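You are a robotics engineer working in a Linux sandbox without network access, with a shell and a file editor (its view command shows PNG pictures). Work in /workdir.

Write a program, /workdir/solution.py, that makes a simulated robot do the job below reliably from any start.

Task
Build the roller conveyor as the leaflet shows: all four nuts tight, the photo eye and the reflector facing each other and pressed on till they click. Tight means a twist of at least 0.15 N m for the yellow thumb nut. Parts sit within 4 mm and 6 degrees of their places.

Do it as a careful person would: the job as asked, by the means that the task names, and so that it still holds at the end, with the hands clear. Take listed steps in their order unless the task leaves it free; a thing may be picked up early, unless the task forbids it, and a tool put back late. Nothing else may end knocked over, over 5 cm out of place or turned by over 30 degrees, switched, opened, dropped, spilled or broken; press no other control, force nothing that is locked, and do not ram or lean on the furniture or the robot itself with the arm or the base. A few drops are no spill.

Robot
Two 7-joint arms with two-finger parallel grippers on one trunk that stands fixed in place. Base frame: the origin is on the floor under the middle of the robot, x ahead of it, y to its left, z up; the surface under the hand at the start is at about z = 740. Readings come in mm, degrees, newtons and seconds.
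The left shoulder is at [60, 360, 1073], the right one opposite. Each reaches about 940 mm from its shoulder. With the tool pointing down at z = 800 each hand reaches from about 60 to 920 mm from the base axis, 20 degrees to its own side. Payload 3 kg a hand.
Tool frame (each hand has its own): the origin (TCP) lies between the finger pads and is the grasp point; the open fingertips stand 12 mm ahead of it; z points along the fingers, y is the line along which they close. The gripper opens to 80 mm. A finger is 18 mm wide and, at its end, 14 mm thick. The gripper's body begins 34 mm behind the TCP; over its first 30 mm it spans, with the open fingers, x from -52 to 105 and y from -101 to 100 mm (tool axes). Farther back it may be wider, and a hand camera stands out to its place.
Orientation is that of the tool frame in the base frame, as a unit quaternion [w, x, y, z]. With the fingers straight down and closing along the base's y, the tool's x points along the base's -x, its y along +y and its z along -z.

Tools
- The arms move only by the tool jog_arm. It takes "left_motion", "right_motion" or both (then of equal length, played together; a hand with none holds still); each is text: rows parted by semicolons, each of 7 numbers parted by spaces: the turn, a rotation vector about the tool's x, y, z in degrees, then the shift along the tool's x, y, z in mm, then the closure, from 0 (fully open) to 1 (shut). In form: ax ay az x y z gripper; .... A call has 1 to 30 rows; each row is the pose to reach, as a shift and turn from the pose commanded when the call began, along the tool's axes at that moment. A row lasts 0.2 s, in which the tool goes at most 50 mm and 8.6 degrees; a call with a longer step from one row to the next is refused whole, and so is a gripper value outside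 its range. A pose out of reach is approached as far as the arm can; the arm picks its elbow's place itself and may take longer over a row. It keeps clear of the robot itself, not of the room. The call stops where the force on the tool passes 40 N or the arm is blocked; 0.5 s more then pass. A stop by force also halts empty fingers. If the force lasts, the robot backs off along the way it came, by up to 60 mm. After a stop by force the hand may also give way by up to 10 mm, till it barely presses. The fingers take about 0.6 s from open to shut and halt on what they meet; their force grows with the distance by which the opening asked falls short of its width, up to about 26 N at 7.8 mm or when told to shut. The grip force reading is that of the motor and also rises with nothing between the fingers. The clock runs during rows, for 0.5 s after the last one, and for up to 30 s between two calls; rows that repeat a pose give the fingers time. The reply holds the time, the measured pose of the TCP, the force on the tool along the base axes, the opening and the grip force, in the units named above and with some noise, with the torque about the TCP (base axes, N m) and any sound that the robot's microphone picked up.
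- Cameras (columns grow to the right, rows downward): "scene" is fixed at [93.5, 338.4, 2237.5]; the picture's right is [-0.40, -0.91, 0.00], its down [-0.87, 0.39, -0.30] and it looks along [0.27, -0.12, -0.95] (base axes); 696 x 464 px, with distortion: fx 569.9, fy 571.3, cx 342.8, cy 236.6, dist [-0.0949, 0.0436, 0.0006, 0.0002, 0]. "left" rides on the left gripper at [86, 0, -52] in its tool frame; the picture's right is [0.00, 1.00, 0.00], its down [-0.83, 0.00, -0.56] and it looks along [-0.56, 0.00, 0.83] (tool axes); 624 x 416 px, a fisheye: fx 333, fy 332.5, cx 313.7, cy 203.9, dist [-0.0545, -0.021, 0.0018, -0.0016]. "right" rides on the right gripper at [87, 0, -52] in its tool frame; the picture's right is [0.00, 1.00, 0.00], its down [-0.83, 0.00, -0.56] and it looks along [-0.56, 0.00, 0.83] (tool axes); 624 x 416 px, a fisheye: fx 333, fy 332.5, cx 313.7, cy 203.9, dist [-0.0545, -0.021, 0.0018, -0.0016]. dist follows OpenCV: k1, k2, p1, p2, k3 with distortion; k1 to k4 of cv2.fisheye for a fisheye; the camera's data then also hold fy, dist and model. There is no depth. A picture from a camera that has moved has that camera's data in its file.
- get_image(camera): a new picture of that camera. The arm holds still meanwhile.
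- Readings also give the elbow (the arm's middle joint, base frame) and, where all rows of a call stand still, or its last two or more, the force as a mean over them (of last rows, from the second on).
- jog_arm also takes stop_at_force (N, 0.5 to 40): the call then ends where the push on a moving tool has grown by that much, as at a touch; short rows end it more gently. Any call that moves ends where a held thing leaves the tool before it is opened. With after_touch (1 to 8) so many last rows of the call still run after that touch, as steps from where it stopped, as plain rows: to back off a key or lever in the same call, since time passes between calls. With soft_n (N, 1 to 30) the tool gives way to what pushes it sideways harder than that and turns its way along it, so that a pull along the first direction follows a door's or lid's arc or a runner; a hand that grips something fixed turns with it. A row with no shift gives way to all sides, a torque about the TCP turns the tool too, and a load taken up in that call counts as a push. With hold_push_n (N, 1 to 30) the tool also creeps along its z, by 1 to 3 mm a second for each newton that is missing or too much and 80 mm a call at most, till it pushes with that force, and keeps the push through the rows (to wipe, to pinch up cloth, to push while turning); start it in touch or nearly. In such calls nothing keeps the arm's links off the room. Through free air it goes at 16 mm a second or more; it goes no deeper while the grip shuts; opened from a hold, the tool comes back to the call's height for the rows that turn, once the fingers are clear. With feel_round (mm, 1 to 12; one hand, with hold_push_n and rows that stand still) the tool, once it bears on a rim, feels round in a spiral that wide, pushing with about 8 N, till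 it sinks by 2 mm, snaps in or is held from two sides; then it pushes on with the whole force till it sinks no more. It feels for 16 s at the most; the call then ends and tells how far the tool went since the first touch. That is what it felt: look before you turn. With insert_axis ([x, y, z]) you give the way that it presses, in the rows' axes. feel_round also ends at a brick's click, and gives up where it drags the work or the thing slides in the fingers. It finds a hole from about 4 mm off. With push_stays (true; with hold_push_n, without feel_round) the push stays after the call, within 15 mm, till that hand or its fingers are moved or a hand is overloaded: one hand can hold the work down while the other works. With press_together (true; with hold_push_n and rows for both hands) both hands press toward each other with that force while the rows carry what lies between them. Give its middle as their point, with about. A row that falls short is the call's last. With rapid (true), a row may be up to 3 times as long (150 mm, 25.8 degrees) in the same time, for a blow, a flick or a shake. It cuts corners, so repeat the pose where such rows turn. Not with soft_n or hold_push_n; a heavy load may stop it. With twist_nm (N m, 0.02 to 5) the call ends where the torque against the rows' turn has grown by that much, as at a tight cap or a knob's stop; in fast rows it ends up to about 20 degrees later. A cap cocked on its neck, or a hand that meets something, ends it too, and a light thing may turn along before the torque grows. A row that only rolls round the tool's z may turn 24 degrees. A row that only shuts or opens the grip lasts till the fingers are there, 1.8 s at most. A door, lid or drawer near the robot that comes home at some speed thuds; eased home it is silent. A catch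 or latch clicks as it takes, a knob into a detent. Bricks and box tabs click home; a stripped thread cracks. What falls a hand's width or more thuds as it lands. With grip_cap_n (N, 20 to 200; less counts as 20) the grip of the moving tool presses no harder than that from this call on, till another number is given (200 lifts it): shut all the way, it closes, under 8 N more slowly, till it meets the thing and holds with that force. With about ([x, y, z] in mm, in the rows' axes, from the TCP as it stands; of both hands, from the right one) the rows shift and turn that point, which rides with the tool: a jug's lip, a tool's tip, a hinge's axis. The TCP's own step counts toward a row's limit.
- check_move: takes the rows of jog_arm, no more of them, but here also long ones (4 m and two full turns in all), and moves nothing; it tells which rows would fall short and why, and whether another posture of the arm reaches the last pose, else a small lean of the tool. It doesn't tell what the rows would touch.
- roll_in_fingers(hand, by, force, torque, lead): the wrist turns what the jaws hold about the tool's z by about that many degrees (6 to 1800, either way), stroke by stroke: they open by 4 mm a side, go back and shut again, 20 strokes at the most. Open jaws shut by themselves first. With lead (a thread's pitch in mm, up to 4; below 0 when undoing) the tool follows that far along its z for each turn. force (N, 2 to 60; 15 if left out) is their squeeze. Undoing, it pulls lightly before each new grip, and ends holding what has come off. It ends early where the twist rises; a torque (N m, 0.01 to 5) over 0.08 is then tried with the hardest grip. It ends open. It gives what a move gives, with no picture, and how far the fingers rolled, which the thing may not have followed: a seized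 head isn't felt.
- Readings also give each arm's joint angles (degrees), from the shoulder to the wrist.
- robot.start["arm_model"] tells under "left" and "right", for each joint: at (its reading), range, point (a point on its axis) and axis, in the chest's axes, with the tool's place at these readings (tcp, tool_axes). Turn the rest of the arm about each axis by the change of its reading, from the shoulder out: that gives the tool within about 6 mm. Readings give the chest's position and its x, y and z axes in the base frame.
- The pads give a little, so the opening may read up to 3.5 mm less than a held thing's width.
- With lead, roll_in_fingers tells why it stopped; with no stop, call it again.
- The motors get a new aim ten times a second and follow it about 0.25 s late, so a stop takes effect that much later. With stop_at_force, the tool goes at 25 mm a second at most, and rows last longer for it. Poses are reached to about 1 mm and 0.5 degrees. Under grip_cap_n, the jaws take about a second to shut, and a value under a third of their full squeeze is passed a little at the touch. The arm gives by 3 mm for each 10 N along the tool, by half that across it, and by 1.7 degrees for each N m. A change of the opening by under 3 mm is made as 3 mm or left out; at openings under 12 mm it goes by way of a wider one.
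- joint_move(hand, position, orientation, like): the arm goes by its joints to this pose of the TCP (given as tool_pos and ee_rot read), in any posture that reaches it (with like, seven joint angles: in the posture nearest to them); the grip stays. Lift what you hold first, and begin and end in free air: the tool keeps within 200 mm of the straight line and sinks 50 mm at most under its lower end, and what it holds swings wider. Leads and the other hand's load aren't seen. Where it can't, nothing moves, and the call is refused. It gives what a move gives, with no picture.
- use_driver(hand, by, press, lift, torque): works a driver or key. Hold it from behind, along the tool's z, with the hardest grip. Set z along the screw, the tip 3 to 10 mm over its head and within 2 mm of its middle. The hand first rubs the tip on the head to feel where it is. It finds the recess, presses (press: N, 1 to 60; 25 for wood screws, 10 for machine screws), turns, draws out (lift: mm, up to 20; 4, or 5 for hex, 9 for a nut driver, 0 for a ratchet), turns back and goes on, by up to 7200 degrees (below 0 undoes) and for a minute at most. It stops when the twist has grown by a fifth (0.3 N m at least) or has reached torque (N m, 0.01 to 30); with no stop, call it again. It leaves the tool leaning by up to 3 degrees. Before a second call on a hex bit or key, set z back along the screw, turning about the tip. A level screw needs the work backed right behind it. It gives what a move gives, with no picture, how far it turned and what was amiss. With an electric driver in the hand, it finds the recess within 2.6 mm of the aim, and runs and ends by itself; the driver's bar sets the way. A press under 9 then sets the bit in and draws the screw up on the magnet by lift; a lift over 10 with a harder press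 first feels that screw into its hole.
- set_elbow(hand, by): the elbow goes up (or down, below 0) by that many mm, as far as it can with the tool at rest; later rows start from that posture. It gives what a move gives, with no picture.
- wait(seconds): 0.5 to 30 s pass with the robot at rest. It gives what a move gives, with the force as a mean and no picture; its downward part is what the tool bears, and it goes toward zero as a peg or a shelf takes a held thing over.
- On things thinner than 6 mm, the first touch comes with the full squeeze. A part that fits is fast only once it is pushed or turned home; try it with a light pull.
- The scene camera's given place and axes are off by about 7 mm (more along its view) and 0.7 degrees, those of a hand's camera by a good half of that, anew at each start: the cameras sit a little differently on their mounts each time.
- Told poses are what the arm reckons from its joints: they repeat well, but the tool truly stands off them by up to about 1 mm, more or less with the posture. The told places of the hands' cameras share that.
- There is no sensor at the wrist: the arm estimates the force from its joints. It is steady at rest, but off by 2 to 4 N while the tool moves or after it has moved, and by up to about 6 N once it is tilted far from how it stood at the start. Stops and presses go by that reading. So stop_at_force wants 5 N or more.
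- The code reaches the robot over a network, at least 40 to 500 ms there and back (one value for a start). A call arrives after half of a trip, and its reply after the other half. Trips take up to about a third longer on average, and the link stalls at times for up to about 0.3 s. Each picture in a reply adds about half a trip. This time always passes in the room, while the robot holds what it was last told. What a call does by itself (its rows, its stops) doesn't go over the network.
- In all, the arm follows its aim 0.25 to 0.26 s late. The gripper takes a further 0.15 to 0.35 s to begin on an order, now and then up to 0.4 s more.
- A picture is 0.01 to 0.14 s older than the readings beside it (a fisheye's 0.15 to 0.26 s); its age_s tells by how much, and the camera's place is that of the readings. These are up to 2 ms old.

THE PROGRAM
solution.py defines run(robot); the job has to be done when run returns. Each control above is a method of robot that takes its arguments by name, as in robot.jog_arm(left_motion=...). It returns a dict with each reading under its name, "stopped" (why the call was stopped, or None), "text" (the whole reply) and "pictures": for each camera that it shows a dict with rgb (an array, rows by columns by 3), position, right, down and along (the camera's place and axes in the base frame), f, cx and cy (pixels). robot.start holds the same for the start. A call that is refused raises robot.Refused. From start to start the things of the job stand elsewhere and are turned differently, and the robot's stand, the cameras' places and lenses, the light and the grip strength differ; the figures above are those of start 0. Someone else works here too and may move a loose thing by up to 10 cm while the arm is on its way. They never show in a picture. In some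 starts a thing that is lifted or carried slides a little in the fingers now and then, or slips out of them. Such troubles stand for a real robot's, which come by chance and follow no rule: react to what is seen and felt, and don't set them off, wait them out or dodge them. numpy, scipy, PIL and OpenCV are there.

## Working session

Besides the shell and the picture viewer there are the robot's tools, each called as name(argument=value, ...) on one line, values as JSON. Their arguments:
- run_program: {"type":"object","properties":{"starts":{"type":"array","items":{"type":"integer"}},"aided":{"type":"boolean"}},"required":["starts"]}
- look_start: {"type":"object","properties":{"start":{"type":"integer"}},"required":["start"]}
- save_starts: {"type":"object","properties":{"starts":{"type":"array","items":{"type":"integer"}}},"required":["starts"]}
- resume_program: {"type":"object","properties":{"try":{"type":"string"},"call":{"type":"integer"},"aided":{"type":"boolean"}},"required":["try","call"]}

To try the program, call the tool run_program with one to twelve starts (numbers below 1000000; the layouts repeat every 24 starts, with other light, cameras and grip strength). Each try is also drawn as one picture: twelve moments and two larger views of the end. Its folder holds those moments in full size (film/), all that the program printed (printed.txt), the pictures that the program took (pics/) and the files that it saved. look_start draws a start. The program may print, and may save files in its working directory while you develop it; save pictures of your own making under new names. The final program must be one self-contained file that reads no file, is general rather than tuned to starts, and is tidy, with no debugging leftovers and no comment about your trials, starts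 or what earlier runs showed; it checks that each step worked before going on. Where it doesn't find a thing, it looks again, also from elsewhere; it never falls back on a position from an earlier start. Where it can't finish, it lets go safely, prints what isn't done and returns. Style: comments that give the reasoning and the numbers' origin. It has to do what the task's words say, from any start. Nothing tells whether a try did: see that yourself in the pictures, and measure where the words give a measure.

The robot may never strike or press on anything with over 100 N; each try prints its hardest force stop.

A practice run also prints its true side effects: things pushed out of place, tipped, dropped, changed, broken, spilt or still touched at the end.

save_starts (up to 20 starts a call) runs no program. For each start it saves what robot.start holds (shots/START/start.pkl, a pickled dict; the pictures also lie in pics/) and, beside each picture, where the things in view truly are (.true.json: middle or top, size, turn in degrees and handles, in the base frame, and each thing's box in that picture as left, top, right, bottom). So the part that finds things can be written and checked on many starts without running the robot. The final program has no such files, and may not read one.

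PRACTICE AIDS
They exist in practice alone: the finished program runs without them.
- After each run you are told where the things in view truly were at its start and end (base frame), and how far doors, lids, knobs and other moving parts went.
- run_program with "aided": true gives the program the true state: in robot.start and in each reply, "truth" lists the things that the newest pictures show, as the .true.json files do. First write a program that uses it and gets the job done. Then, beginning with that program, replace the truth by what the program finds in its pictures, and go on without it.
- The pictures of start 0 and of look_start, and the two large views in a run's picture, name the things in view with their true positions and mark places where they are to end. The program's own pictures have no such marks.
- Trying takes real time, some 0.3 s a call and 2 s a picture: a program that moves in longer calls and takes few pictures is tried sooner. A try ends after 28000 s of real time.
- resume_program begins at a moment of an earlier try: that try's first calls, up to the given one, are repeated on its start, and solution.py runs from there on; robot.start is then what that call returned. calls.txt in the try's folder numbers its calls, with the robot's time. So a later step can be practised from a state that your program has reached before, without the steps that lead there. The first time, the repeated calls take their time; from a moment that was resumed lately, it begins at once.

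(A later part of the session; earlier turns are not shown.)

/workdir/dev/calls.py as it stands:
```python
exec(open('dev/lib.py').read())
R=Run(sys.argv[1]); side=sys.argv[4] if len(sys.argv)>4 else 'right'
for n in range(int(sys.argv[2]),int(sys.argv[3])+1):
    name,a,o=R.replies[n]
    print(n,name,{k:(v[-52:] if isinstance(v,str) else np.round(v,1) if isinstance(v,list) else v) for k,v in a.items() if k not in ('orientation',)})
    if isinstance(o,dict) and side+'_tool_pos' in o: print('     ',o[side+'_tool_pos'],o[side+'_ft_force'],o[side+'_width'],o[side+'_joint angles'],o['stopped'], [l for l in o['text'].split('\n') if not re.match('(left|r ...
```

```bash
cd /workdir; cat src/80_builder.py
```

```text
class Builder:
    """Takes the parts to their seats in the leaflet's order, and checks each before the next."""

    def __init__(self, robot):
        self.site = Site()
        self.arms = [Arm(robot, side) for side in ("left", "right")]
        self.planner = Planner(self.site, self.arms)
        self.pilot = Pilot(self.site, self.arms)
        self.lookout = Lookout(self.site, self.arms, self.planner, self.pilot)

    def close_in(self, move, hand, opening):
        """Brings the hand over its pose at a thing, with two looks on the way. Returns that pose, corrected."""
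        arm, thing, planned, views = move.arm, move.thing, move.thing.T, []
        self.pilot.travel(arm, shifted(hand, 110 * Z))
        arm.fingers(opening)
        for height, reach, wanted in ((110, 130, thing), (40, 45, None)):      # at 40 mm it lies in the hand's shade
            if views:
                arm.move(shifted(thing.T @ inv(planned) @ hand, height * Z))
            views.append(arm.look())
            self.lookout.refresh(views, hand[:3, 3], reach + thing.boxes().gap(hand[:3, 3]), wanted)
            shift, turn = apart(thing.T @ inv(planned) @ hand, hand)
            if thing not in self.site.loose or shift > 10 or turn > 10:
                raise Setback(f"the {thing.kind.name} does not lie as it did")
        return thing.T @ inv(planned) @ hand

    @staticmethod
    def descend(arm, hand, room):
        """The last stretch down beside a thing: as exact as the room asks, and ended by a light touch."""
        arm.settle(shifted(hand, 25 * Z), np.clip(room / 3, 0.4, 1.0))
        if arm.lower(hand[2, 3], 8, 20) and arm.T[2, 3] > hand[2, 3] + 1.5:
            arm.move(shifted(arm.aim, 30 * Z))
            raise Setback(f"the {arm.side} fingers met something on their way down")

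    def widest(self, thing, hand, width, least, most):
        """The opening that leaves the fingers as much room to the part as to its neighbours, and that room."""
        obstacles, openings = self.site.obstacles(thing), np.arange(width + least, min(width + most, 80) + 1, 1.0)
        rooms = [min(hand_boxes(o).clearance(hand[None], obstacles, 12.0)[0], (o - width) / 2) for o in openings]
        return openings[np.argmax(rooms)], max(rooms)

    def pick(self, move):
        arm, thing = move.arm, move.thing
        grip = inv(move.take) @ thing.T
        opening, _ = self.widest(thing, move.take, move.width, 4, 22)
        hand = self.close_in(move, move.take, opening)
        better, room = self.widest(thing, hand, move.width, 4, 22)
        if room < 0.7:
            raise Setback(f"there is no room for the fingers at the {thing.kind.name}")
        if abs(better - opening) >= 3:          # the gripper makes no smaller steps
            arm.fingers(better)
        self.descend(arm, hand, room)
        arm.fingers(0)
        if not -3 < arm.width - move.width < 2:
            width = arm.width
            arm.fingers(max(better, width + 4))
            raise Setback(f"the fingers closed to {width} mm and not on the {thing.kind.name}")
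        arm.load, arm.grip = thing, shifted(grip, (inv(arm.T) @ thing.T - grip)[:3, 3] * (1, 0, 1))
        draw = way_out(thing.kind, thing.T, self.site.obstacles(thing))
        if draw is None or draw.any() and arm.glide(shifted(arm.aim, draw + Z), 30, stop_at_force=15):
            self.release(arm)
            raise Setback(f"the {thing.kind.name} is caught under something")

    def carry(self, arm, hand):
        arm.move(shifted(arm.aim, 20 * Z), 50)      # slowly while it is among its neighbours
        self.pilot.travel(arm, hand)

    def release(self, arm):
        """Opens the fingers as far as there is room, and draws them off along their pads."""
        opening, _ = self.widest(arm.load, arm.T, arm.width + 1, 2.5, 12)
        arm.load = None
        arm.fingers(opening)
        across = arm.aim[:3, 1]
        arm.move(shifted(arm.aim, 15 * unit(Z - across[2] * across)), 40)
        arm.move(shifted(arm.aim, 45 * Z))

    def put_down(self, arm, target):
        """Sets the load on the bench by touch, and looks how it has come to lie."""
        thing = arm.load
        self.carry(arm, shifted(target @ inv(arm.grip), 45 * Z))
        seen = self.lookout.sight_load(arm, arm.look())
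        hand = target @ inv(arm.grip)
        arm.move(shifted(hand, 40 * Z), 50)
        arm.lower(hand[2, 3] - 2, 6)
        if seen and arm.T[2, 3] > hand[2, 3] + 5 and thing.misses < 6:
            arm.move(shifted(arm.aim, 30 * Z))
            raise Setback(f"something lies where the {thing.kind.name} was to go")
        thing.T = settled(thing.kind, target)
        self.release(arm)
        self.lookout.refresh([arm.look()], target[:3, 3], 10)

    def hand_over(self, giver, held, hand):
        """Holds the load out at one pose for the other hand to take at the other, and to set upright on the bench."""
        taker, = (arm for arm in self.arms if arm is not giver)
        width = giver.load.kind.widths[0]
        self.carry(giver, held)
        back = pose((0, 0, -170))       # from this far the hands have room to turn
        self.pilot.fly(taker, hand @ back)
        taker.fingers(width + 14)
        try:
            taker.move(hand @ pose((0, 0, -30)))
            taker.move(hand, stop_at_force=10)
            taker.fingers(0)
            if abs(taker.width - width) > 3:
                taker.fingers(width + 14)
                raise Setback(f"the other hand has not got the {giver.load.kind.name}")
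            taker.load, taker.grip, giver.load = giver.load, inv(taker.T) @ giver.T @ giver.grip, None
            giver.fingers(giver.width + 12)
        finally:
            empty = giver if taker.load else taker
            empty.move(empty.aim @ back)
        self.pilot.park(giver)
        self.put_down(taker, self.planner.resting_place(taker))

    def push(self, move):
        """Slides a thing along with the shut fingers."""
        arm, thing = move.arm, move.thing
        start = self.close_in(move, move.start, 0)
        stroke = start[:3, :3] @ move.start[:3, :3].T @ move.stroke
        path = np.array([shifted(start, share * stroke) for share in np.linspace(0, 1, 9)])
        room = hand_boxes(0).clearance(path, self.site.obstacles(thing), 3.0).min()
        if room < 0.3:
            raise Setback(f"there is no room to push the {thing.kind.name}")
        self.descend(arm, start, room)
        drags = thing.boxes().gap(apply(start, 12 * Z)) < 1     # the fingertips stand on its top
        if drags:
            arm.move(shifted(arm.aim, -2.3 * Z), 10)            # which presses with about 7 N
        stopped = arm.glide(shifted(arm.aim, stroke), 20, stop_at_force=15 if drags else 10)
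        way = unit(stroke)
        thing.T = shifted(thing.T, max((arm.T - start)[:3, 3] @ way - 3, 0) * way)
        arm.move(shifted(arm.aim, -2 * way + 2 * Z), 20)
        arm.move(shifted(arm.aim, 90 * Z))
        self.lookout.refresh([arm.look()], thing.T[:3, 3], 90)
        if stopped:
            raise Setback(f"the {thing.kind.name} does not slide freely")

    def mount(self, arm, target, seat):
        """Gets the held part into its seat and checks it there."""
        site, thing = self.site, arm.load
        hand = target @ inv(arm.grip)
        # A part that was left in or on its seat needs only to be pressed or screwed home.
        if apart(arm.T, shifted(hand, 3 * Z))[0] > 7 or not self.engage(arm, hand):
            self.offer(arm, target)
        thing.T = site.plate @ seat
        if thing.kind is NUT:
            self.tighten(arm)
        site.loose.remove(thing)
        site.mounted.append(thing)
        self.release(arm)
        self.lookout.check_seat(thing, [arm.look()])

    def offer(self, arm, target):
        """Carries the held part over its seat and lowers it in, with frame and part sighted in one picture."""
        kind, plate = arm.load.kind, self.site.plate
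        place = inv(plate) @ target
        self.carry(arm, shifted(target @ inv(arm.grip), (kind.rise + 45) * Z))
        # The picture leaves most doubt along the hand's x, which is near its line of sight.
        for aside in ((0, 0), (0, 0), (1, 0), (-1, 0), (0, 0.8), (0, -0.8), (2, 0), (-2, 0)):
            view = arm.look()
            plate = self.lookout.sight_frame(view, plate)
            if not self.lookout.sight_load(arm, view):
                raise Setback(f"the {kind.name} is not in the fingers as it should be")
            hand = plate @ place @ inv(arm.grip)
            hand = shifted(hand, level_frame(hand)[:3, :2] @ aside)
            arm.settle(shifted(hand, kind.rise * Z), 0.35)
            if self.engage(arm, hand):
                return
            arm.move(shifted(arm.aim, kind.rise * Z), 30)
            arm.move(shifted(hand, (kind.rise + 45) * Z))
        raise Setback(f"the {kind.name} does not go into its seat")

    @staticmethod
    def engage(arm, hand):
        """Goes down till the part bears. Tells whether it is deep enough, has clicked or has caught its thread."""
        kind = arm.load.kind
        arm.lower(hand[2, 3] - kind.push / 3, kind.push, 10)        # the arm gives 3 mm for 10 N
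        if kind in SENSORS and 4 < arm.T[2, 3] - hand[2, 3] < 11:   # on the top of its post, 8 mm over the seat
            arm.feel_in(kind.push + 5)
        if kind is NUT and arm.T[2, 3] < hand[2, 3] + 12:           # a nut meets its stud 6.5 mm over the rail
            arm.glide(arm.turned(90), 200, hold_push_n=4)
            arm.resync()
            return arm.is_held_fast()
        if kind not in SENSORS:
            return arm.T[2, 3] < hand[2, 3] + 2.5
        for force in (20, 26):
            if "snap" not in arm.heard and arm.T[2, 3] < hand[2, 3] + 5:
                arm.lower(arm.aim[2, 3] - force / 3, force, 8)
        return "snap" in arm.heard

    def tighten(self, arm):
        """Runs the nut down its six turns, 900 degrees to a call, and wrings it till it takes more than the task asks."""
        for call in range(8):
            stopped = arm.roll(1800 if call < 2 else 400)
            if arm.width < 5:
                break
            # The roll's own stop goes by a noisy reading and may leave less than the 0.15 N m.
            if (stopped or call >= 2) and arm.wring() > 0.18:
                return
        self.release(arm)
        raise Setback("the nut has come off its stud or does not get tight")

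    def recover(self):
        """After a setback: puts down what a hand still holds, and finds anew the things that were concerned."""
        site = self.site
        for arm in self.arms:
            if arm.load and arm.width < 5:
                arm.load.T, arm.load = arm.T, None
            if arm.load:
                with self.attempt(arm.load):
                    self.put_down(arm, self.planner.resting_place(arm))
        while site.doubts:
            thing, spot = site.doubts.pop()
            if thing in site.loose:
                site.strike_off(thing)
            self.lookout.review(spot)
        self.lookout.search()

    @contextmanager
    def attempt(self, thing):
        """Notes a setback against the thing and the place where it was."""
        spot = thing.T[:3, 3]
        try:
            yield
        except Setback:
            thing.misses += 1
            self.site.doubts = [(thing, spot)]
            raise

    def perform(self, move, seat=None):
        with self.attempt(move.thing):
            if isinstance(move, Push):
                return self.push(move)
            self.pick(move)
            if isinstance(move, Handover):
                self.hand_over(move.arm, *move.hands)
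            elif seat is None:
                self.put_down(move.arm, move.target)
            else:
                self.mount(move.arm, move.target, seat)

    def fill(self, kind, seat, seats):
        """Gets a part of this kind into the seat, one of the seats of a step, whatever has to be moved first."""
        site, planner, precautions, searches = self.site, self.planner, 4 * (seat is seats[0]), 3
        for _ in range(24):
            try:
                self.recover()
                seated = site.occupant(seat)
                if seated:          # the setback came after the part was let go
                    return self.lookout.check_seat(seated, [])
                # What has fallen onto the frame comes first: it is in the way, and would soon be covered.
                strays = [thing for thing in site.loose if over_plate(thing.T, site.frame)]
                things = [t for t in strays if t.kind is kind] or [t for t in site.loose if t.kind is kind]
                if not things and not searches:
                    raise GivenUp(f"no {kind.name} is to be seen")
                if not things:
                    searches -= 1
                    self.lookout.take_stock(60)
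                    self.lookout.search_frame()
                    continue
                if self.lookout.faces_backward(things[0]):
                    things[0].T = things[0].T @ pose(R=rot(Z, 180))
                move, mounts = precautions and planner.precaution(kind, seats), False
                precautions = precautions - 1 if move else 0
                move = move or planner.make_room([t for t in strays if t.kind is not kind])
                if not move:
                    move, mounts = planner.next_move(things, seat)
                move = move or planner.make_room(things)
                if not move:
                    raise GivenUp(f"no {kind.name} can be reached")
                self.perform(move, seat if mounts else None)
                if mounts:
                    return
            except Setback as setback:
                print("Trying again:", setback)
        raise GivenUp(f"the {kind.name} could not be mounted")

    def build(self):
        persist(self.lookout.take_bearings)
        persist(self.lookout.take_stock)
        if any(self.site.missing().values()):       # an overlooked thing could be knocked long before it is needed
            persist(lambda: self.lookout.take_stock(60))
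        for task in self.site.empty_seats():
            self.fill(*task)

    def stand_down(self):
        """Puts down what a hand still holds, if need be just where it is, and takes both hands away."""
        for arm in self.arms:
            with suppress(GivenUp):
                persist(lambda: arm.load and self.put_down(arm, self.planner.resting_place(arm)))
            if arm.load:
                with suppress(Setback):
                    arm.lower(BENCH, 6)
                    self.release(arm)
        with suppress(GivenUp):
            persist(lambda: self.pilot.park(*self.arms))


def persist(step):
    """Tries a step up to three times."""
    for _ in range(3):
        try:
            return step()
        except Setback as setback:
            reason = str(setback)
            print("Trying again:", reason)
    raise GivenUp(reason)


def run(robot):
    builder = Builder(robot)
    try:
        builder.build()
        print("The conveyor is built.")
    except GivenUp as reason:
        done = Counter(thing.kind for thing in builder.site.mounted)
        left = [f"{kind.count - done[kind]} x {kind.name}" for kind in PARTS if done[kind] < kind.count]
        print(f"Not finished: {reason}. Not mounted:", ", ".join(left) or "nothing")
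    finally:
        builder.stand_down()
```

```bash
cd /workdir; cat src/35_arm.py; python dev/calls.py 040_start61 560 640 left | cut -c1-260
```

```text
class Setback(Exception):
    """A step did not go as planned; a fresh look and another try may mend it."""


class GivenUp(Exception):
    """A step cannot be done, so the later ones must not be begun."""


class Arm:
    """One arm with its hand and camera. Poses are in the base frame, less this arm's own bias."""

    def __init__(self, robot, side):
        start = robot.start
        self.robot, self.side = robot, side
        self.kin = Kinematics(start["arm_model"][side], pose(start["chest position"], np.array(start["chest axes"]).T))
        self.bias = np.zeros(3)
        self.closure = 0.0
        self.neutral = None             # how this hand's camera renders a plain grey
        self.load = self.grip = None    # the thing in the fingers, and its pose in the tool frame
        self.read(start)
        self.aim = self.T.copy()        # the commanded pose, from which the robot counts its rows
        self.told_mount = inv(self.T) @ View(start["pictures"][side]).told
        self.mount = self.told_mount.copy()

    def read(self, reply):
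        w, x, y, z = reply[self.side + "_ee_rot"]
        self.T = pose(np.add(reply[self.side + "_tool_pos"], self.bias), Rotation.from_quat([x, y, z, w]).as_matrix())
        self.q = np.array(reply[self.side + "_joint angles"], float)
        self.force = np.array(reply[self.side + "_ft_force"], float)
        self.width = float(reply[self.side + "_width"])
        self.heard = " ".join(line for line in reply["text"].split("\n") if line.startswith("heard"))
        self.reply = reply
        return reply["stopped"]

    def play(self, rows, **options):
        text = "; ".join(" ".join(f"{v:.3f}" for v in row) for row in rows)
        try:
            return self.read(self.robot.jog_arm(**{self.side + "_motion": text}, **options))
        except self.robot.Refused as refusal:
            raise Setback(f"a move of the {self.side} arm was refused: {refusal}") from refusal

    def stand(self, **options):
        self.play([np.r_[np.zeros(6), self.closure]] * 2, **options)

    def glide(self, T, speed=100.0, **options):
        """A straight move at `speed` mm/s, where a degree counts as 4 mm; returns why it stopped, if it did."""
        while True:
            step = inv(self.aim) @ T
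            whole = np.r_[turn_vector(step[:3, :3]), step[:3, 3]]
            n = int(max(norm(whole[3:]), 4 * norm(whole[:3])) / (0.2 * speed)) + 1
            rows = [np.r_[whole * k / n, self.closure] for k in range(1, min(n, 30) + 1)]
            stopped = self.play(rows, **options)
            self.aim = self.aim @ nudge(np.r_[rows[-1][3:6], rows[-1][:3]])
            if stopped:
                self.resync()
            if stopped or n <= 30:
                return stopped

    def resync(self):
        """After a call that ended where it chose, the robot counts its rows from about where it stands."""
        turned = norm(turn_vector(self.T[:3, :3] @ self.aim[:3, :3].T)) > 1
        self.aim = pose(self.T[:3, 3], (self.T if turned else self.aim)[:3, :3])

    def move(self, T, speed=100.0, **options):
        # After a stop by force the robot may count from a pose some mm off its own, which one more go mends.
        for _ in range(2):
            stopped = self.glide(T, speed, **options)
            if stopped:
                raise Setback(f"the {self.side} arm was stopped: {stopped}")
            if apart(self.T, T)[0] < 6:
                return
            self.resync()
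        raise Setback(f"the {self.side} arm does not get to its pose")

    def settle(self, T, tolerance):
        """Goes to T so that the fingers or their load stand within the tolerance, as seen from above.

        Each move ends off by some tenths of a mm, mostly by chance: so it corrects by a part and goes anew."""
        points = apply(self.grip, self.load.kind.corners) if self.load else 10 * CORNERS
        offset = np.zeros(6)
        for attempt in range(8):
            guard = {"stop_at_force": 12} if self.load and not attempt else {}      # a seat may be taken already
            self.move(pose(T[:3, 3] + offset[:3] + attempt % 2 * Z, rot(offset[3:], 1) @ T[:3, :3]), 50, **guard)
            if norm((apply(T, points) - apply(self.T, points))[:, :2]).max() < tolerance + 0.04 * attempt:
                break
            offset = 0.6 * (offset + np.r_[(T - self.T)[:3, 3], turn_vector(T[:3, :3] @ self.T[:3, :3].T)])

    def lower(self, level, force, speed=15.0):
        """Straight down to the height `level`, or till it bears with the force; returns why it stopped, if it did."""
        return self.glide(shifted(self.aim, (level - self.aim[2, 3]) * Z), speed, stop_at_force=force)

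    def feel_in(self, force):
        """From a rim that the load bears on: feels round for the hole, and presses down into it."""
        self.stand(hold_push_n=force, feel_round=3, insert_axis=(-self.aim[2, :3]).tolist())
        self.resync()

    def turned(self, degrees):
        return self.aim @ pose(R=rot(Z, degrees))

    def roll(self, degrees):
        """Runs a nut down its thread (M6, so a pitch of 1 mm), stroke by stroke. It ends with the fingers open."""
        stopped = self.read(self.robot.roll_in_fingers(hand=self.side, by=degrees, force=15, torque=0.25, lead=1.0))
        self.resync()
        self.closure = 1 - self.width / 80
        return stopped

    def wring(self):
        """Grips a nut hard and turns on till the pads slip. Returns the twist that the nut has taken, in N m.

        Under load the reading scatters by 0.1 N m and fades within seconds. So it is taken after each of
        several short steps, and against that after a like step with open fingers."""
        opening, twists = self.width, []
        self.move(self.turned(-30))
        for step in range(7):
            self.move(self.turned(7), 40)
            twists.append(self.reply[self.side + "_moment"][2])
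            if step == 0:
                self.fingers(0)
        self.fingers(opening)
        return np.mean(twists[2:]) - twists[0]

    def is_held_fast(self):
        """A light pull: whether the load keeps the hand from rising."""
        level = self.T[2, 3]
        self.glide(shifted(self.aim, 5 * Z), 8, stop_at_force=10)
        fast = self.T[2, 3] < level + 0.6       # held, it rises by 0.2 mm at most; free, by 1.3 mm or more
        self.move(shifted(self.aim, (level - self.aim[2, 3]) * Z * fast), 20)
        return fast

    def swing(self, T, q):
        """Through free air by the joints, into the posture q."""
        x, y, z, w = Rotation.from_matrix(T[:3, :3]).as_quat()
        try:
            stopped = self.read(self.robot.joint_move(hand=self.side, position=(T[:3, 3] - self.bias).tolist(),
                                                      orientation=[w, x, y, z], like=np.asarray(q).tolist()))
        except self.robot.Refused:
            return self.move(T, 150)
        self.aim = T.copy()
        if stopped:
            self.resync()
            raise Setback(f"the {self.side} arm was stopped: {stopped}")

    def fingers(self, opening):
        self.closure = 1 - opening / 80
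        self.stand()

    def look(self):
        self.read(self.robot.wait(seconds=0.5))     # a picture is up to 0.26 s old, and has to show the hand at rest
        view = View(self.robot.get_image(camera=self.side)["pictures"][self.side])
        view.tool = shifted(view.told @ inv(self.told_mount), self.bias)
        view.T = view.tool @ self.mount
        view.opening, view.neutral = self.width, self.neutral
        return view

    def body(self):
        """The hand with what it holds, in the tool frame."""
        return hand_boxes(self.width) + (self.load.kind.shape.boxes.moved(self.grip) if self.load else Boxes())
560 joint_move {'hand': 'left', 'position': array([582.5, 301.7, 878.8]), 'like': array([  6.3,  14. ,   0. , 132.3,   0. ,  33.7, -43.7])}
      [583.2, 300.8, 878.5] [0.5, 1.4, 0.5] 24.6 [6.7, 14.1, -0.2, 132.2, 0.0, 33.7, -43.4] None []
561 joint_move {'hand': 'left', 'position': array([612.3, 135.4, 898.4]), 'like': array([ 22.1,  21.2,   0. , 117.1,   0. ,  41.6, -67.8])}
      [612.1, 136.9, 898.5] [0.7, 1.1, -1.3] 24.6 [20.9, 21.1, 1.2, 117.3, -0.7, 41.6, -67.2] None []
562 wait {'seconds': 0.5}
      [611.9, 136.9, 898.2] [0.7, 1.2, -1.4] 24.6 [20.9, 21.2, 1.1, 117.3, -0.8, 41.6, -67.2] None []
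563 get_image {'camera': 'left'}
564 jog_arm {'left_motion': '26 1.000; 0.042 0.009 0.034 0.331 0.198 44.532 1.000', 'stop_at_force': 12}
      [612.3, 135.6, 853.9] [0.4, 1.2, 1.4] 24.6 [20.8, 26.2, 1.3, 117.2, -1.1, 36.6, -66.9] None []
565 jog_arm {'left_motion': '3 1.000; 0.000 0.000 0.000 -0.002 0.011 14.667 1.000', 'stop_at_force': 5}
      [613.0, 135.6, 846.6] [1.2, -0.3, -0.4] 24.2 [20.8, 27.1, 1.3, 117.1, -1.3, 35.8, -66.8] stopped in row 6 (left hand): the force on the tool changed by as much as was asked; the commanded pose now lies on the row's line, as far along as the tool got ["st
566 jog_arm {'left_motion': '00 1.000; 0.000 0.000 90.000 0.000 0.000 0.000 1.000', 'hold_push_n': 4}
      [612.7, 135.9, 846.4] [-0.1, 1.7, 3.7] 24.2 [3.1, 28.7, 19.1, 116.8, -15.4, 37.0, -147.6] None []
567 jog_arm {'left_motion': ' 1.000; 0.000 0.000 0.000 -0.004 -0.001 -5.000 1.000', 'stop_at_force': 10}
      [612.7, 135.9, 846.4] [3.7, 0.2, -7.3] 24.2 [3.0, 28.6, 19.2, 116.8, -15.4, 36.9, -147.6] None []
568 jog_arm {'left_motion': '500 1.000; 0.000 0.000 0.000 0.004 0.001 5.000 1.000'}
      [612.7, 135.9, 846.4] [-0.6, 2.3, 3.0] 24.2 [3.0, 28.7, 19.2, 116.8, -15.4, 36.9, -147.6] None []
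569 roll_in_fingers {'hand': 'left', 'by': 1800, 'force': 15, 'torque': 0.25, 'lead': 1.0}
      [612.8, 135.6, 843.8] [1.5, 1.2, -0.5] 38.2 [-21.1, 37.5, 44.4, 115.3, -39.1, 42.4, -203.4] None ['fingers rolled: 970.0', 'strokes: 6']
570 roll_in_fingers {'hand': 'left', 'by': 1800, 'force': 15, 'torque': 0.25, 'lead': 1.0}
      [613.0, 136.1, 842.6] [0.6, 1.7, -0.1] 38.2 [-24.6, 40.0, 48.1, 114.9, -42.1, 43.9, -202.3] None ['fingers rolled: 900.0', 'strokes: 6']
571 roll_in_fingers {'hand': 'left', 'by': 400, 'force': 15, 'torque': 0.25, 'lead': 1.0}
      [612.9, 136.6, 841.6] [1.3, 0.9, -0.2] 38.2 [2.0, 29.3, 19.9, 116.9, -15.7, 36.2, -56.9] the twist at the wrist rose to the torque asked for ['fingers rolled: 252.0', 'strokes: 5', 'stopped: the twist at the wrist rose to the torque asked for']
572 jog_arm {'left_motion': '0 0.522; 0.000 0.000 -30.000 0.000 0.000 0.000 0.522'}
      [613.1, 136.4, 842.0] [0.4, 0.3, 0.8] 38.2 [7.5, 28.4, 14.5, 117.2, -11.0, 35.3, -30.0] None []
573 jog_arm {'left_motion': '000 0.522; 0.000 0.000 7.000 0.000 0.000 0.000 0.522'}
      [612.6, 136.6, 841.6] [1.4, 0.4, 1.3] 38.2 [6.2, 28.6, 15.8, 117.2, -12.1, 35.4, -36.4] None []
574 jog_arm {'left_motion': '000 1.000; 0.000 0.000 0.000 0.000 0.000 0.000 1.000'}
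      [612.6, 136.6, 841.5] [1.0, 0.9, 2.2] 25.1 [6.2, 28.6, 15.8, 117.2, -12.1, 35.4, -36.3] None []
575 jog_arm {'left_motion': '000 1.000; 0.000 0.000 7.000 0.000 0.000 0.000 1.000'}
      [612.6, 136.8, 841.5] [-0.6, 1.0, 0.4] 25.2 [5.1, 28.7, 16.9, 117.2, -13.1, 35.6, -41.9] None []
576 jog_arm {'left_motion': '00 1.000; 0.000 -0.000 7.000 0.000 0.000 0.000 1.000'}
      [612.8, 136.7, 841.5] [-0.1, -0.6, 0.0] 25.1 [3.7, 29.0, 18.3, 117.1, -14.3, 35.8, -48.7] None []
577 jog_arm {'left_motion': '000 1.000; 0.000 0.000 7.000 0.000 0.000 0.000 1.000'}
      [612.9, 136.8, 841.6] [2.4, 0.0, 0.5] 24.4 [2.4, 29.2, 19.6, 117.0, -15.4, 36.0, -55.0] None []
578 jog_arm {'left_motion': '000 1.000; 0.000 0.000 7.000 0.000 0.000 0.000 1.000'}
      [613.0, 137.1, 841.6] [1.3, 3.5, 0.1] 24.4 [1.2, 29.5, 20.7, 116.8, -16.4, 36.4, -60.8] None []
579 jog_arm {'left_motion': '000 1.000; 0.000 0.000 7.000 0.000 0.000 0.000 1.000'}
      [613.0, 136.3, 841.6] [1.0, -0.7, 1.1] 24.9 [0.1, 29.8, 22.0, 116.7, -17.6, 36.6, -66.9] None []
580 jog_arm {'left_motion': '00 1.000; 0.000 -0.000 7.000 0.000 0.000 0.000 1.000'}
      [613.0, 136.2, 841.6] [0.8, 0.2, -0.2] 25.2 [-1.2, 30.1, 23.3, 116.6, -18.8, 36.9, -73.5] None []
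581 jog_arm {'left_motion': '000 0.522; 0.000 0.000 0.000 0.000 0.000 0.000 0.522'}
      [613.0, 136.2, 841.6] [0.0, 0.7, 0.0] 38.2 [-1.3, 30.1, 23.4, 116.6, -18.8, 36.9, -73.6] None []
582 roll_in_fingers {'hand': 'left', 'by': 400, 'force': 15, 'torque': 0.25, 'lead': 1.0}
      [613.1, 135.7, 841.8] [0.6, 1.3, 0.6] 39.5 [-5.1, 31.1, 27.4, 116.2, -22.6, 37.8, -93.7] the twist at the wrist rose to the torque asked for ['fingers rolled: 23.0', 'strokes: 2', 'stopped: the twist at the wrist rose to the torque asked for']
583 jog_arm {'left_motion': ' 0.506; 0.000 -0.000 -30.000 0.000 0.000 0.000 0.506'}
      [613.1, 135.6, 841.6] [1.3, 1.2, -1.0] 39.5 [0.0, 29.9, 22.1, 116.5, -17.7, 36.8, -67.2] None []
584 jog_arm {'left_motion': '00 0.506; 0.000 -0.000 7.000 0.000 0.000 0.000 0.506'}
      [612.9, 135.0, 841.8] [1.5, 0.7, 0.6] 39.5 [-1.1, 30.1, 23.3, 116.5, -18.7, 37.0, -73.0] None []
585 jog_arm {'left_motion': '000 1.000; 0.000 0.000 0.000 0.000 0.000 0.000 1.000'}
      [612.7, 135.2, 841.8] [-1.4, 1.4, 1.9] 25.1 [-1.2, 30.1, 23.4, 116.5, -18.8, 37.1, -73.5] None []
586 jog_arm {'left_motion': '000 1.000; 0.000 0.000 7.000 0.000 0.000 0.000 1.000'}
      [613.1, 136.0, 842.3] [-0.7, -0.1, 1.1] 24.9 [-2.4, 30.4, 24.6, 116.4, -19.8, 37.3, -79.3] None []
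587 jog_arm {'left_motion': '00 1.000; -0.000 0.000 7.000 0.000 0.000 0.000 1.000'}
      [612.9, 135.6, 842.3] [-0.2, 1.0, 0.8] 24.4 [-3.6, 30.7, 25.9, 116.4, -21.1, 37.5, -85.7] None []
588 jog_arm {'left_motion': '0 1.000; -0.000 -0.000 7.000 0.000 0.000 0.000 1.000'}
      [612.6, 135.4, 842.2] [-1.2, 0.8, 1.2] 24.1 [-4.7, 31.0, 27.0, 116.3, -22.1, 37.8, -91.3] None []
589 jog_arm {'left_motion': '000 1.000; 0.000 0.000 7.000 0.000 0.000 0.000 1.000'}
      [613.4, 136.4, 842.2] [1.6, 0.7, -0.3] 24.6 [-6.0, 31.4, 28.3, 116.1, -23.3, 38.1, -97.8] None []
590 jog_arm {'left_motion': '000 1.000; 0.000 0.000 7.000 0.000 0.000 0.000 1.000'}
      [612.9, 135.6, 841.9] [2.0, -0.7, -0.3] 25.1 [-7.1, 31.7, 29.5, 116.1, -24.5, 38.4, -103.8] None []
591 jog_arm {'left_motion': '0 1.000; -0.000 -0.000 7.000 0.000 0.000 0.000 1.000'}
      [612.7, 135.5, 841.9] [0.7, -0.4, 0.5] 25.1 [-8.3, 32.1, 30.7, 116.0, -25.8, 38.7, -110.4] None []
592 jog_arm {'left_motion': '000 0.506; 0.000 0.000 0.000 0.000 0.000 0.000 0.506'}
      [612.7, 135.5, 841.8] [0.2, 0.2, 0.4] 40.0 [-8.3, 32.1, 30.8, 116.0, -25.8, 38.7, -110.4] None []
593 roll_in_fingers {'hand': 'left', 'by': 400, 'force': 15, 'torque': 0.25, 'lead': 1.0}
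      [613.1, 135.7, 841.9] [0.7, 0.9, -0.3] 39.2 [-10.8, 32.9, 33.4, 115.9, -28.5, 39.1, -124.0] the twist at the wrist rose to the torque asked for ['fingers rolled: 2.0', 'strokes: 2', 'stopped: the twist at the wrist rose to the torque asked for']
594 jog_arm {'left_motion': ' 0.510; 0.000 -0.000 -30.000 0.000 0.000 0.000 0.510'}
      [613.1, 135.8, 841.8] [1.6, 0.2, -0.6] 39.2 [-5.8, 31.3, 28.1, 116.2, -23.3, 37.9, -97.1] None []
595 jog_arm {'left_motion': '00 0.510; 0.000 -0.000 7.000 0.000 0.000 0.000 0.510'}
      [613.4, 136.4, 842.3] [0.0, 0.7, -0.7] 39.2 [-7.0, 31.6, 29.4, 116.2, -24.5, 38.2, -103.2] None []
596 jog_arm {'left_motion': '000 1.000; 0.000 0.000 0.000 0.000 0.000 0.000 1.000'}
      [613.5, 136.2, 842.2] [2.0, 0.3, -0.8] 25.1 [-7.1, 31.6, 29.4, 116.2, -24.5, 38.2, -103.6] None []
597 jog_arm {'left_motion': '00 1.000; -0.000 0.000 7.000 0.000 0.000 0.000 1.000'}
      [613.2, 135.9, 842.2] [0.2, 1.1, 0.9] 25.1 [-8.2, 32.0, 30.6, 116.1, -25.6, 38.5, -109.3] None []
598 jog_arm {'left_motion': '0 1.000; -0.000 -0.000 7.000 0.000 0.000 0.000 1.000'}
      [613.5, 136.0, 842.2] [1.7, -0.2, -0.6] 24.8 [-9.4, 32.4, 31.8, 116.0, -26.9, 38.8, -115.8] None []
599 jog_arm {'left_motion': '0 1.000; -0.000 -0.000 7.000 0.000 0.000 0.000 1.000'}
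      [613.1, 135.9, 842.2] [2.5, -0.5, -0.5] 24.1 [-10.6, 32.8, 33.1, 116.0, -28.1, 39.1, -122.2] None []
600 jog_arm {'left_motion': '0 1.000; -0.000 -0.000 7.000 0.000 0.000 0.000 1.000'}
      [613.6, 135.9, 842.2] [2.6, 1.8, 0.8] 24.4 [-11.6, 33.2, 34.2, 115.9, -29.2, 39.3, -127.8] None []
601 jog_arm {'left_motion': '00 1.000; -0.000 0.000 7.000 0.000 0.000 0.000 1.000'}
      [613.2, 135.9, 842.2] [-0.2, 1.8, 0.6] 24.8 [-12.7, 33.6, 35.4, 115.8, -30.5, 39.6, -133.9] None []
602 jog_arm {'left_motion': '00 1.000; -0.000 0.000 7.000 0.000 0.000 0.000 1.000'}
      [613.1, 135.9, 842.2] [0.3, 1.4, -0.5] 25.1 [-13.9, 34.1, 36.6, 115.8, -31.8, 39.9, -140.5] None []
603 jog_arm {'left_motion': '000 0.510; 0.000 0.000 0.000 0.000 0.000 0.000 0.510'}
      [612.7, 135.6, 842.2] [0.2, 1.4, -0.7] 39.1 [-13.9, 34.1, 36.6, 115.8, -31.8, 39.9, -140.5] None []
604 roll_in_fingers {'hand': 'left', 'by': 400, 'force': 15, 'torque': 0.25, 'lead': 1.0}
      [612.7, 135.6, 842.7] [-1.3, 1.3, 1.3] 39.3 [0.6, 29.6, 21.6, 116.6, -17.8, 36.9, -64.4] the twist at the wrist rose to the torque asked for ['fingers rolled: 65.0', 'strokes: 4', 'stopped: the twist at the wrist rose to the torque asked for']
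605 jog_arm {'left_motion': ' 0.509; 0.000 -0.000 -30.000 0.000 0.000 0.000 0.509'}
      [612.5, 135.7, 842.4] [0.4, 1.0, -0.7] 39.3 [5.7, 28.7, 16.4, 116.8, -12.9, 36.2, -38.0] None []
606 jog_arm {'left_motion': '00 0.509; -0.000 0.000 7.000 0.000 0.000 0.000 0.509'}
      [613.1, 135.6, 842.7] [1.7, 1.2, 0.6] 39.3 [4.5, 28.9, 17.6, 116.7, -14.0, 36.4, -44.1] None []
607 jog_arm {'left_motion': '000 1.000; 0.000 0.000 0.000 0.000 0.000 0.000 1.000'}
      [612.8, 135.5, 842.6] [1.9, 1.2, 0.8] 25.1 [4.5, 28.9, 17.6, 116.7, -14.0, 36.4, -44.0] None []
608 jog_arm {'left_motion': '000 1.000; 0.000 0.000 7.000 0.000 0.000 0.000 1.000'}
      [612.7, 135.7, 842.6] [0.6, 0.4, 0.1] 24.9 [3.3, 29.1, 18.8, 116.7, -15.1, 36.6, -50.0] None []
609 jog_arm {'left_motion': '000 1.000; 0.000 0.000 7.000 0.000 0.000 0.000 1.000'}
      [612.7, 135.4, 842.6] [1.9, 1.5, 0.4] 24.4 [2.1, 29.3, 20.1, 116.6, -16.3, 36.8, -56.5] None []
610 jog_arm {'left_motion': '00 1.000; 0.000 -0.000 7.000 0.000 0.000 0.000 1.000'}
      [612.8, 135.9, 842.6] [2.4, 1.0, -0.2] 24.1 [0.9, 29.5, 21.2, 116.6, -17.4, 36.8, -62.2] None []
611 jog_arm {'left_motion': '00 1.000; -0.000 0.000 7.000 0.000 0.000 0.000 1.000'}
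      [613.1, 136.5, 842.7] [-0.8, 1.0, 0.6] 24.6 [-0.3, 29.8, 22.5, 116.5, -18.5, 37.1, -68.5] None []
612 jog_arm {'left_motion': '00 1.000; 0.000 -0.000 7.000 0.000 0.000 0.000 1.000'}
      [612.9, 135.8, 842.7] [-0.4, 0.2, 0.6] 25.1 [-1.5, 30.1, 23.8, 116.5, -19.6, 37.3, -74.8] None []
613 jog_arm {'left_motion': '0 1.000; -0.000 -0.000 7.000 0.000 0.000 0.000 1.000'}
      [612.9, 135.8, 842.7] [-1.1, 2.0, 2.5] 25.1 [-2.8, 30.4, 25.1, 116.4, -20.8, 37.4, -81.5] None []
614 jog_arm {'left_motion': '000 0.509; 0.000 0.000 0.000 0.000 0.000 0.000 0.509'}
      [612.9, 135.8, 842.7] [0.7, 0.6, 0.3] 39.1 [-2.9, 30.4, 25.1, 116.5, -20.8, 37.4, -81.5] None []
615 roll_in_fingers {'hand': 'left', 'by': 400, 'force': 15, 'torque': 0.25, 'lead': 1.0}
      [612.6, 135.5, 842.8] [-0.1, 0.0, -0.3] 39.3 [-6.0, 31.2, 28.5, 116.3, -23.9, 38.0, -98.1] the twist at the wrist rose to the torque asked for ['fingers rolled: 2.0', 'strokes: 2', 'stopped: the twist at the wrist rose to the torque asked for']
616 jog_arm {'left_motion': ' 0.509; 0.000 -0.000 -30.000 0.000 0.000 0.000 0.509'}
      [612.6, 135.7, 843.1] [0.2, 1.2, 0.4] 39.3 [-0.9, 29.8, 23.1, 116.6, -18.8, 37.1, -71.3] None []
617 jog_arm {'left_motion': '000 0.509; 0.000 0.000 7.000 0.000 0.000 0.000 0.509'}
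      [612.8, 136.1, 843.2] [0.8, 1.1, -0.3] 39.3 [-2.2, 30.1, 24.4, 116.5, -20.1, 37.3, -77.7] None []
618 jog_arm {'left_motion': '000 1.000; 0.000 0.000 0.000 0.000 0.000 0.000 1.000'}
      [612.9, 136.0, 843.1] [2.6, 0.2, -0.3] 25.1 [-2.1, 30.1, 24.4, 116.5, -20.1, 37.3, -77.7] None []
619 jog_arm {'left_motion': '000 1.000; 0.000 0.000 7.000 0.000 0.000 0.000 1.000'}
      [612.6, 135.4, 843.1] [0.4, 0.8, 0.9] 24.9 [-3.3, 30.4, 25.6, 116.5, -21.3, 37.5, -83.8] None []
620 jog_arm {'left_motion': '00 1.000; 0.000 -0.000 7.000 0.000 0.000 0.000 1.000'}
      [612.6, 135.4, 843.1] [1.1, 1.9, 0.7] 24.4 [-4.5, 30.8, 26.9, 116.4, -22.3, 37.8, -90.1] None []
621 jog_arm {'left_motion': '00 1.000; 0.000 -0.000 7.000 0.000 0.000 0.000 1.000'}
      [613.0, 136.0, 843.1] [0.1, -0.1, -0.6] 24.1 [-5.7, 31.1, 28.1, 116.3, -23.4, 38.0, -96.0] None []
622 jog_arm {'left_motion': '000 1.000; 0.000 0.000 7.000 0.000 0.000 0.000 1.000'}
      [612.7, 135.7, 843.2] [1.9, 1.0, 0.2] 24.6 [-6.9, 31.4, 29.3, 116.2, -24.6, 38.3, -102.4] None []
623 jog_arm {'left_motion': '0 1.000; -0.000 -0.000 7.000 0.000 0.000 0.000 1.000'}
      [612.7, 135.7, 843.2] [-0.2, 2.0, 0.8] 25.1 [-8.1, 31.8, 30.6, 116.2, -25.8, 38.6, -108.7] None []
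624 jog_arm {'left_motion': '00 1.000; -0.000 0.000 7.000 0.000 0.000 0.000 1.000'}
      [613.1, 136.0, 843.2] [0.9, 1.0, -0.3] 25.1 [-9.3, 32.2, 31.8, 116.1, -27.1, 38.8, -114.9] None []
625 jog_arm {'left_motion': '000 0.509; 0.000 0.000 0.000 0.000 0.000 0.000 0.509'}
      [612.2, 135.2, 842.9] [0.0, 1.4, 1.0] 39.1 [-9.2, 32.1, 31.8, 116.2, -27.1, 38.8, -114.9] None []
626 roll_in_fingers {'hand': 'left', 'by': 400, 'force': 15, 'torque': 0.25, 'lead': 1.0}
      [611.5, 135.4, 843.2] [-0.1, 1.3, -0.1] 39.2 [-11.6, 32.9, 34.2, 116.3, -29.4, 39.1, -127.0] the twist at the wrist rose to the torque asked for ['fingers rolled: 2.0', 'strokes: 2', 'stopped: the twist at the wrist rose to the torque asked for']
627 jog_arm {'left_motion': ' 0.510; 0.000 -0.000 -30.000 0.000 0.000 0.000 0.510'}
      [611.8, 135.8, 843.0] [0.2, 0.3, 0.4] 39.2 [-6.5, 31.2, 28.9, 116.5, -24.3, 38.0, -100.3] None []
628 jog_arm {'left_motion': '000 0.510; 0.000 0.000 7.000 0.000 0.000 0.000 0.510'}
      [611.5, 134.9, 843.2] [-0.5, 0.3, 0.6] 39.2 [-7.7, 31.6, 30.2, 116.4, -25.6, 38.3, -106.6] None []
629 jog_arm {'left_motion': '000 1.000; 0.000 0.000 0.000 0.000 0.000 0.000 1.000'}
      [611.5, 134.9, 843.1] [-1.3, 1.1, 1.8] 24.9 [-7.6, 31.6, 30.2, 116.4, -25.6, 38.3, -106.5] None []
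630 jog_arm {'left_motion': '0 1.000; -0.000 -0.000 7.000 0.000 0.000 0.000 1.000'}
      [611.5, 135.0, 843.1] [0.5, 1.7, 2.4] 25.1 [-8.8, 31.9, 31.4, 116.4, -26.8, 38.5, -112.6] None []
631 jog_arm {'left_motion': '00 1.000; 0.000 -0.000 7.000 0.000 0.000 0.000 1.000'}
      [611.1, 135.0, 843.1] [-1.2, 2.6, -0.1] 24.8 [-10.0, 32.3, 32.6, 116.4, -27.9, 38.8, -118.8] None []
632 jog_arm {'left_motion': '000 1.000; 0.000 0.000 7.000 0.000 0.000 0.000 1.000'}
      [611.8, 135.4, 843.1] [-0.2, 2.1, 0.1] 24.1 [-11.3, 32.8, 33.9, 116.2, -29.1, 39.1, -125.3] None []
633 jog_arm {'left_motion': '00 1.000; -0.000 0.000 7.000 0.000 0.000 0.000 1.000'}
      [611.9, 135.5, 843.1] [1.9, 1.8, 0.0] 24.4 [-12.3, 33.2, 35.0, 116.2, -30.3, 39.2, -131.0] None []
634 jog_arm {'left_motion': '00 1.000; 0.000 -0.000 7.000 0.000 0.000 0.000 1.000'}
      [611.4, 135.6, 843.1] [-1.0, 1.4, -0.7] 24.8 [-13.5, 33.6, 36.2, 116.3, -31.5, 39.4, -137.3] None []
635 jog_arm {'left_motion': '0 1.000; -0.000 -0.000 7.000 0.000 0.000 0.000 1.000'}
      [611.5, 135.8, 843.1] [1.1, 0.5, 0.7] 25.1 [-14.8, 34.1, 37.5, 116.2, -32.7, 39.7, -143.7] None []
636 jog_arm {'left_motion': '000 0.510; 0.000 0.000 0.000 0.000 0.000 0.000 0.510'}
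      [611.5, 135.8, 843.1] [0.9, 0.7, 0.0] 39.1 [-14.8, 34.1, 37.6, 116.2, -32.8, 39.7, -144.3] None []
637 jog_arm {'left_motion': '000 0.367; 0.000 0.000 0.000 0.000 0.000 0.000 0.367'}
      [611.4, 135.8, 843.1] [0.9, 0.7, 0.1] 51.0 [-14.8, 34.1, 37.6, 116.2, -32.8, 39.7, -144.3] None []
638 jog_arm {'left_motion': '0 0.367; 0.000 0.000 0.000 0.081 0.000 -15.000 0.367'}
      [611.4, 135.8, 857.8] [0.0, 0.6, -0.4] 51.0 [-15.9, 32.4, 38.9, 116.6, -31.3, 40.9, -145.2] None []
639 jog_arm {'left_motion': ' 0.367; 0.000 0.000 0.000 0.242 -0.150 -44.999 0.367'}
      [611.4, 135.5, 902.5] [1.3, 2.2, 0.3] 51.0 [-18.7, 27.5, 42.7, 116.6, -26.8, 45.0, -148.1] None []
640 joint_move {'hand': 'left', 'position': array([630.7, 337.6, 896.4]), 'like': array([-17.5,  26.5,  21.4, 108.7, -10.2,  62.5, -68.4])}
      [631.0, 338.0, 896.2] [0.6, 1.0, 0.7] 51.0 [-16.1, 26.2, 19.8, 108.9, -9.3, 62.2, -68.9] None []
```

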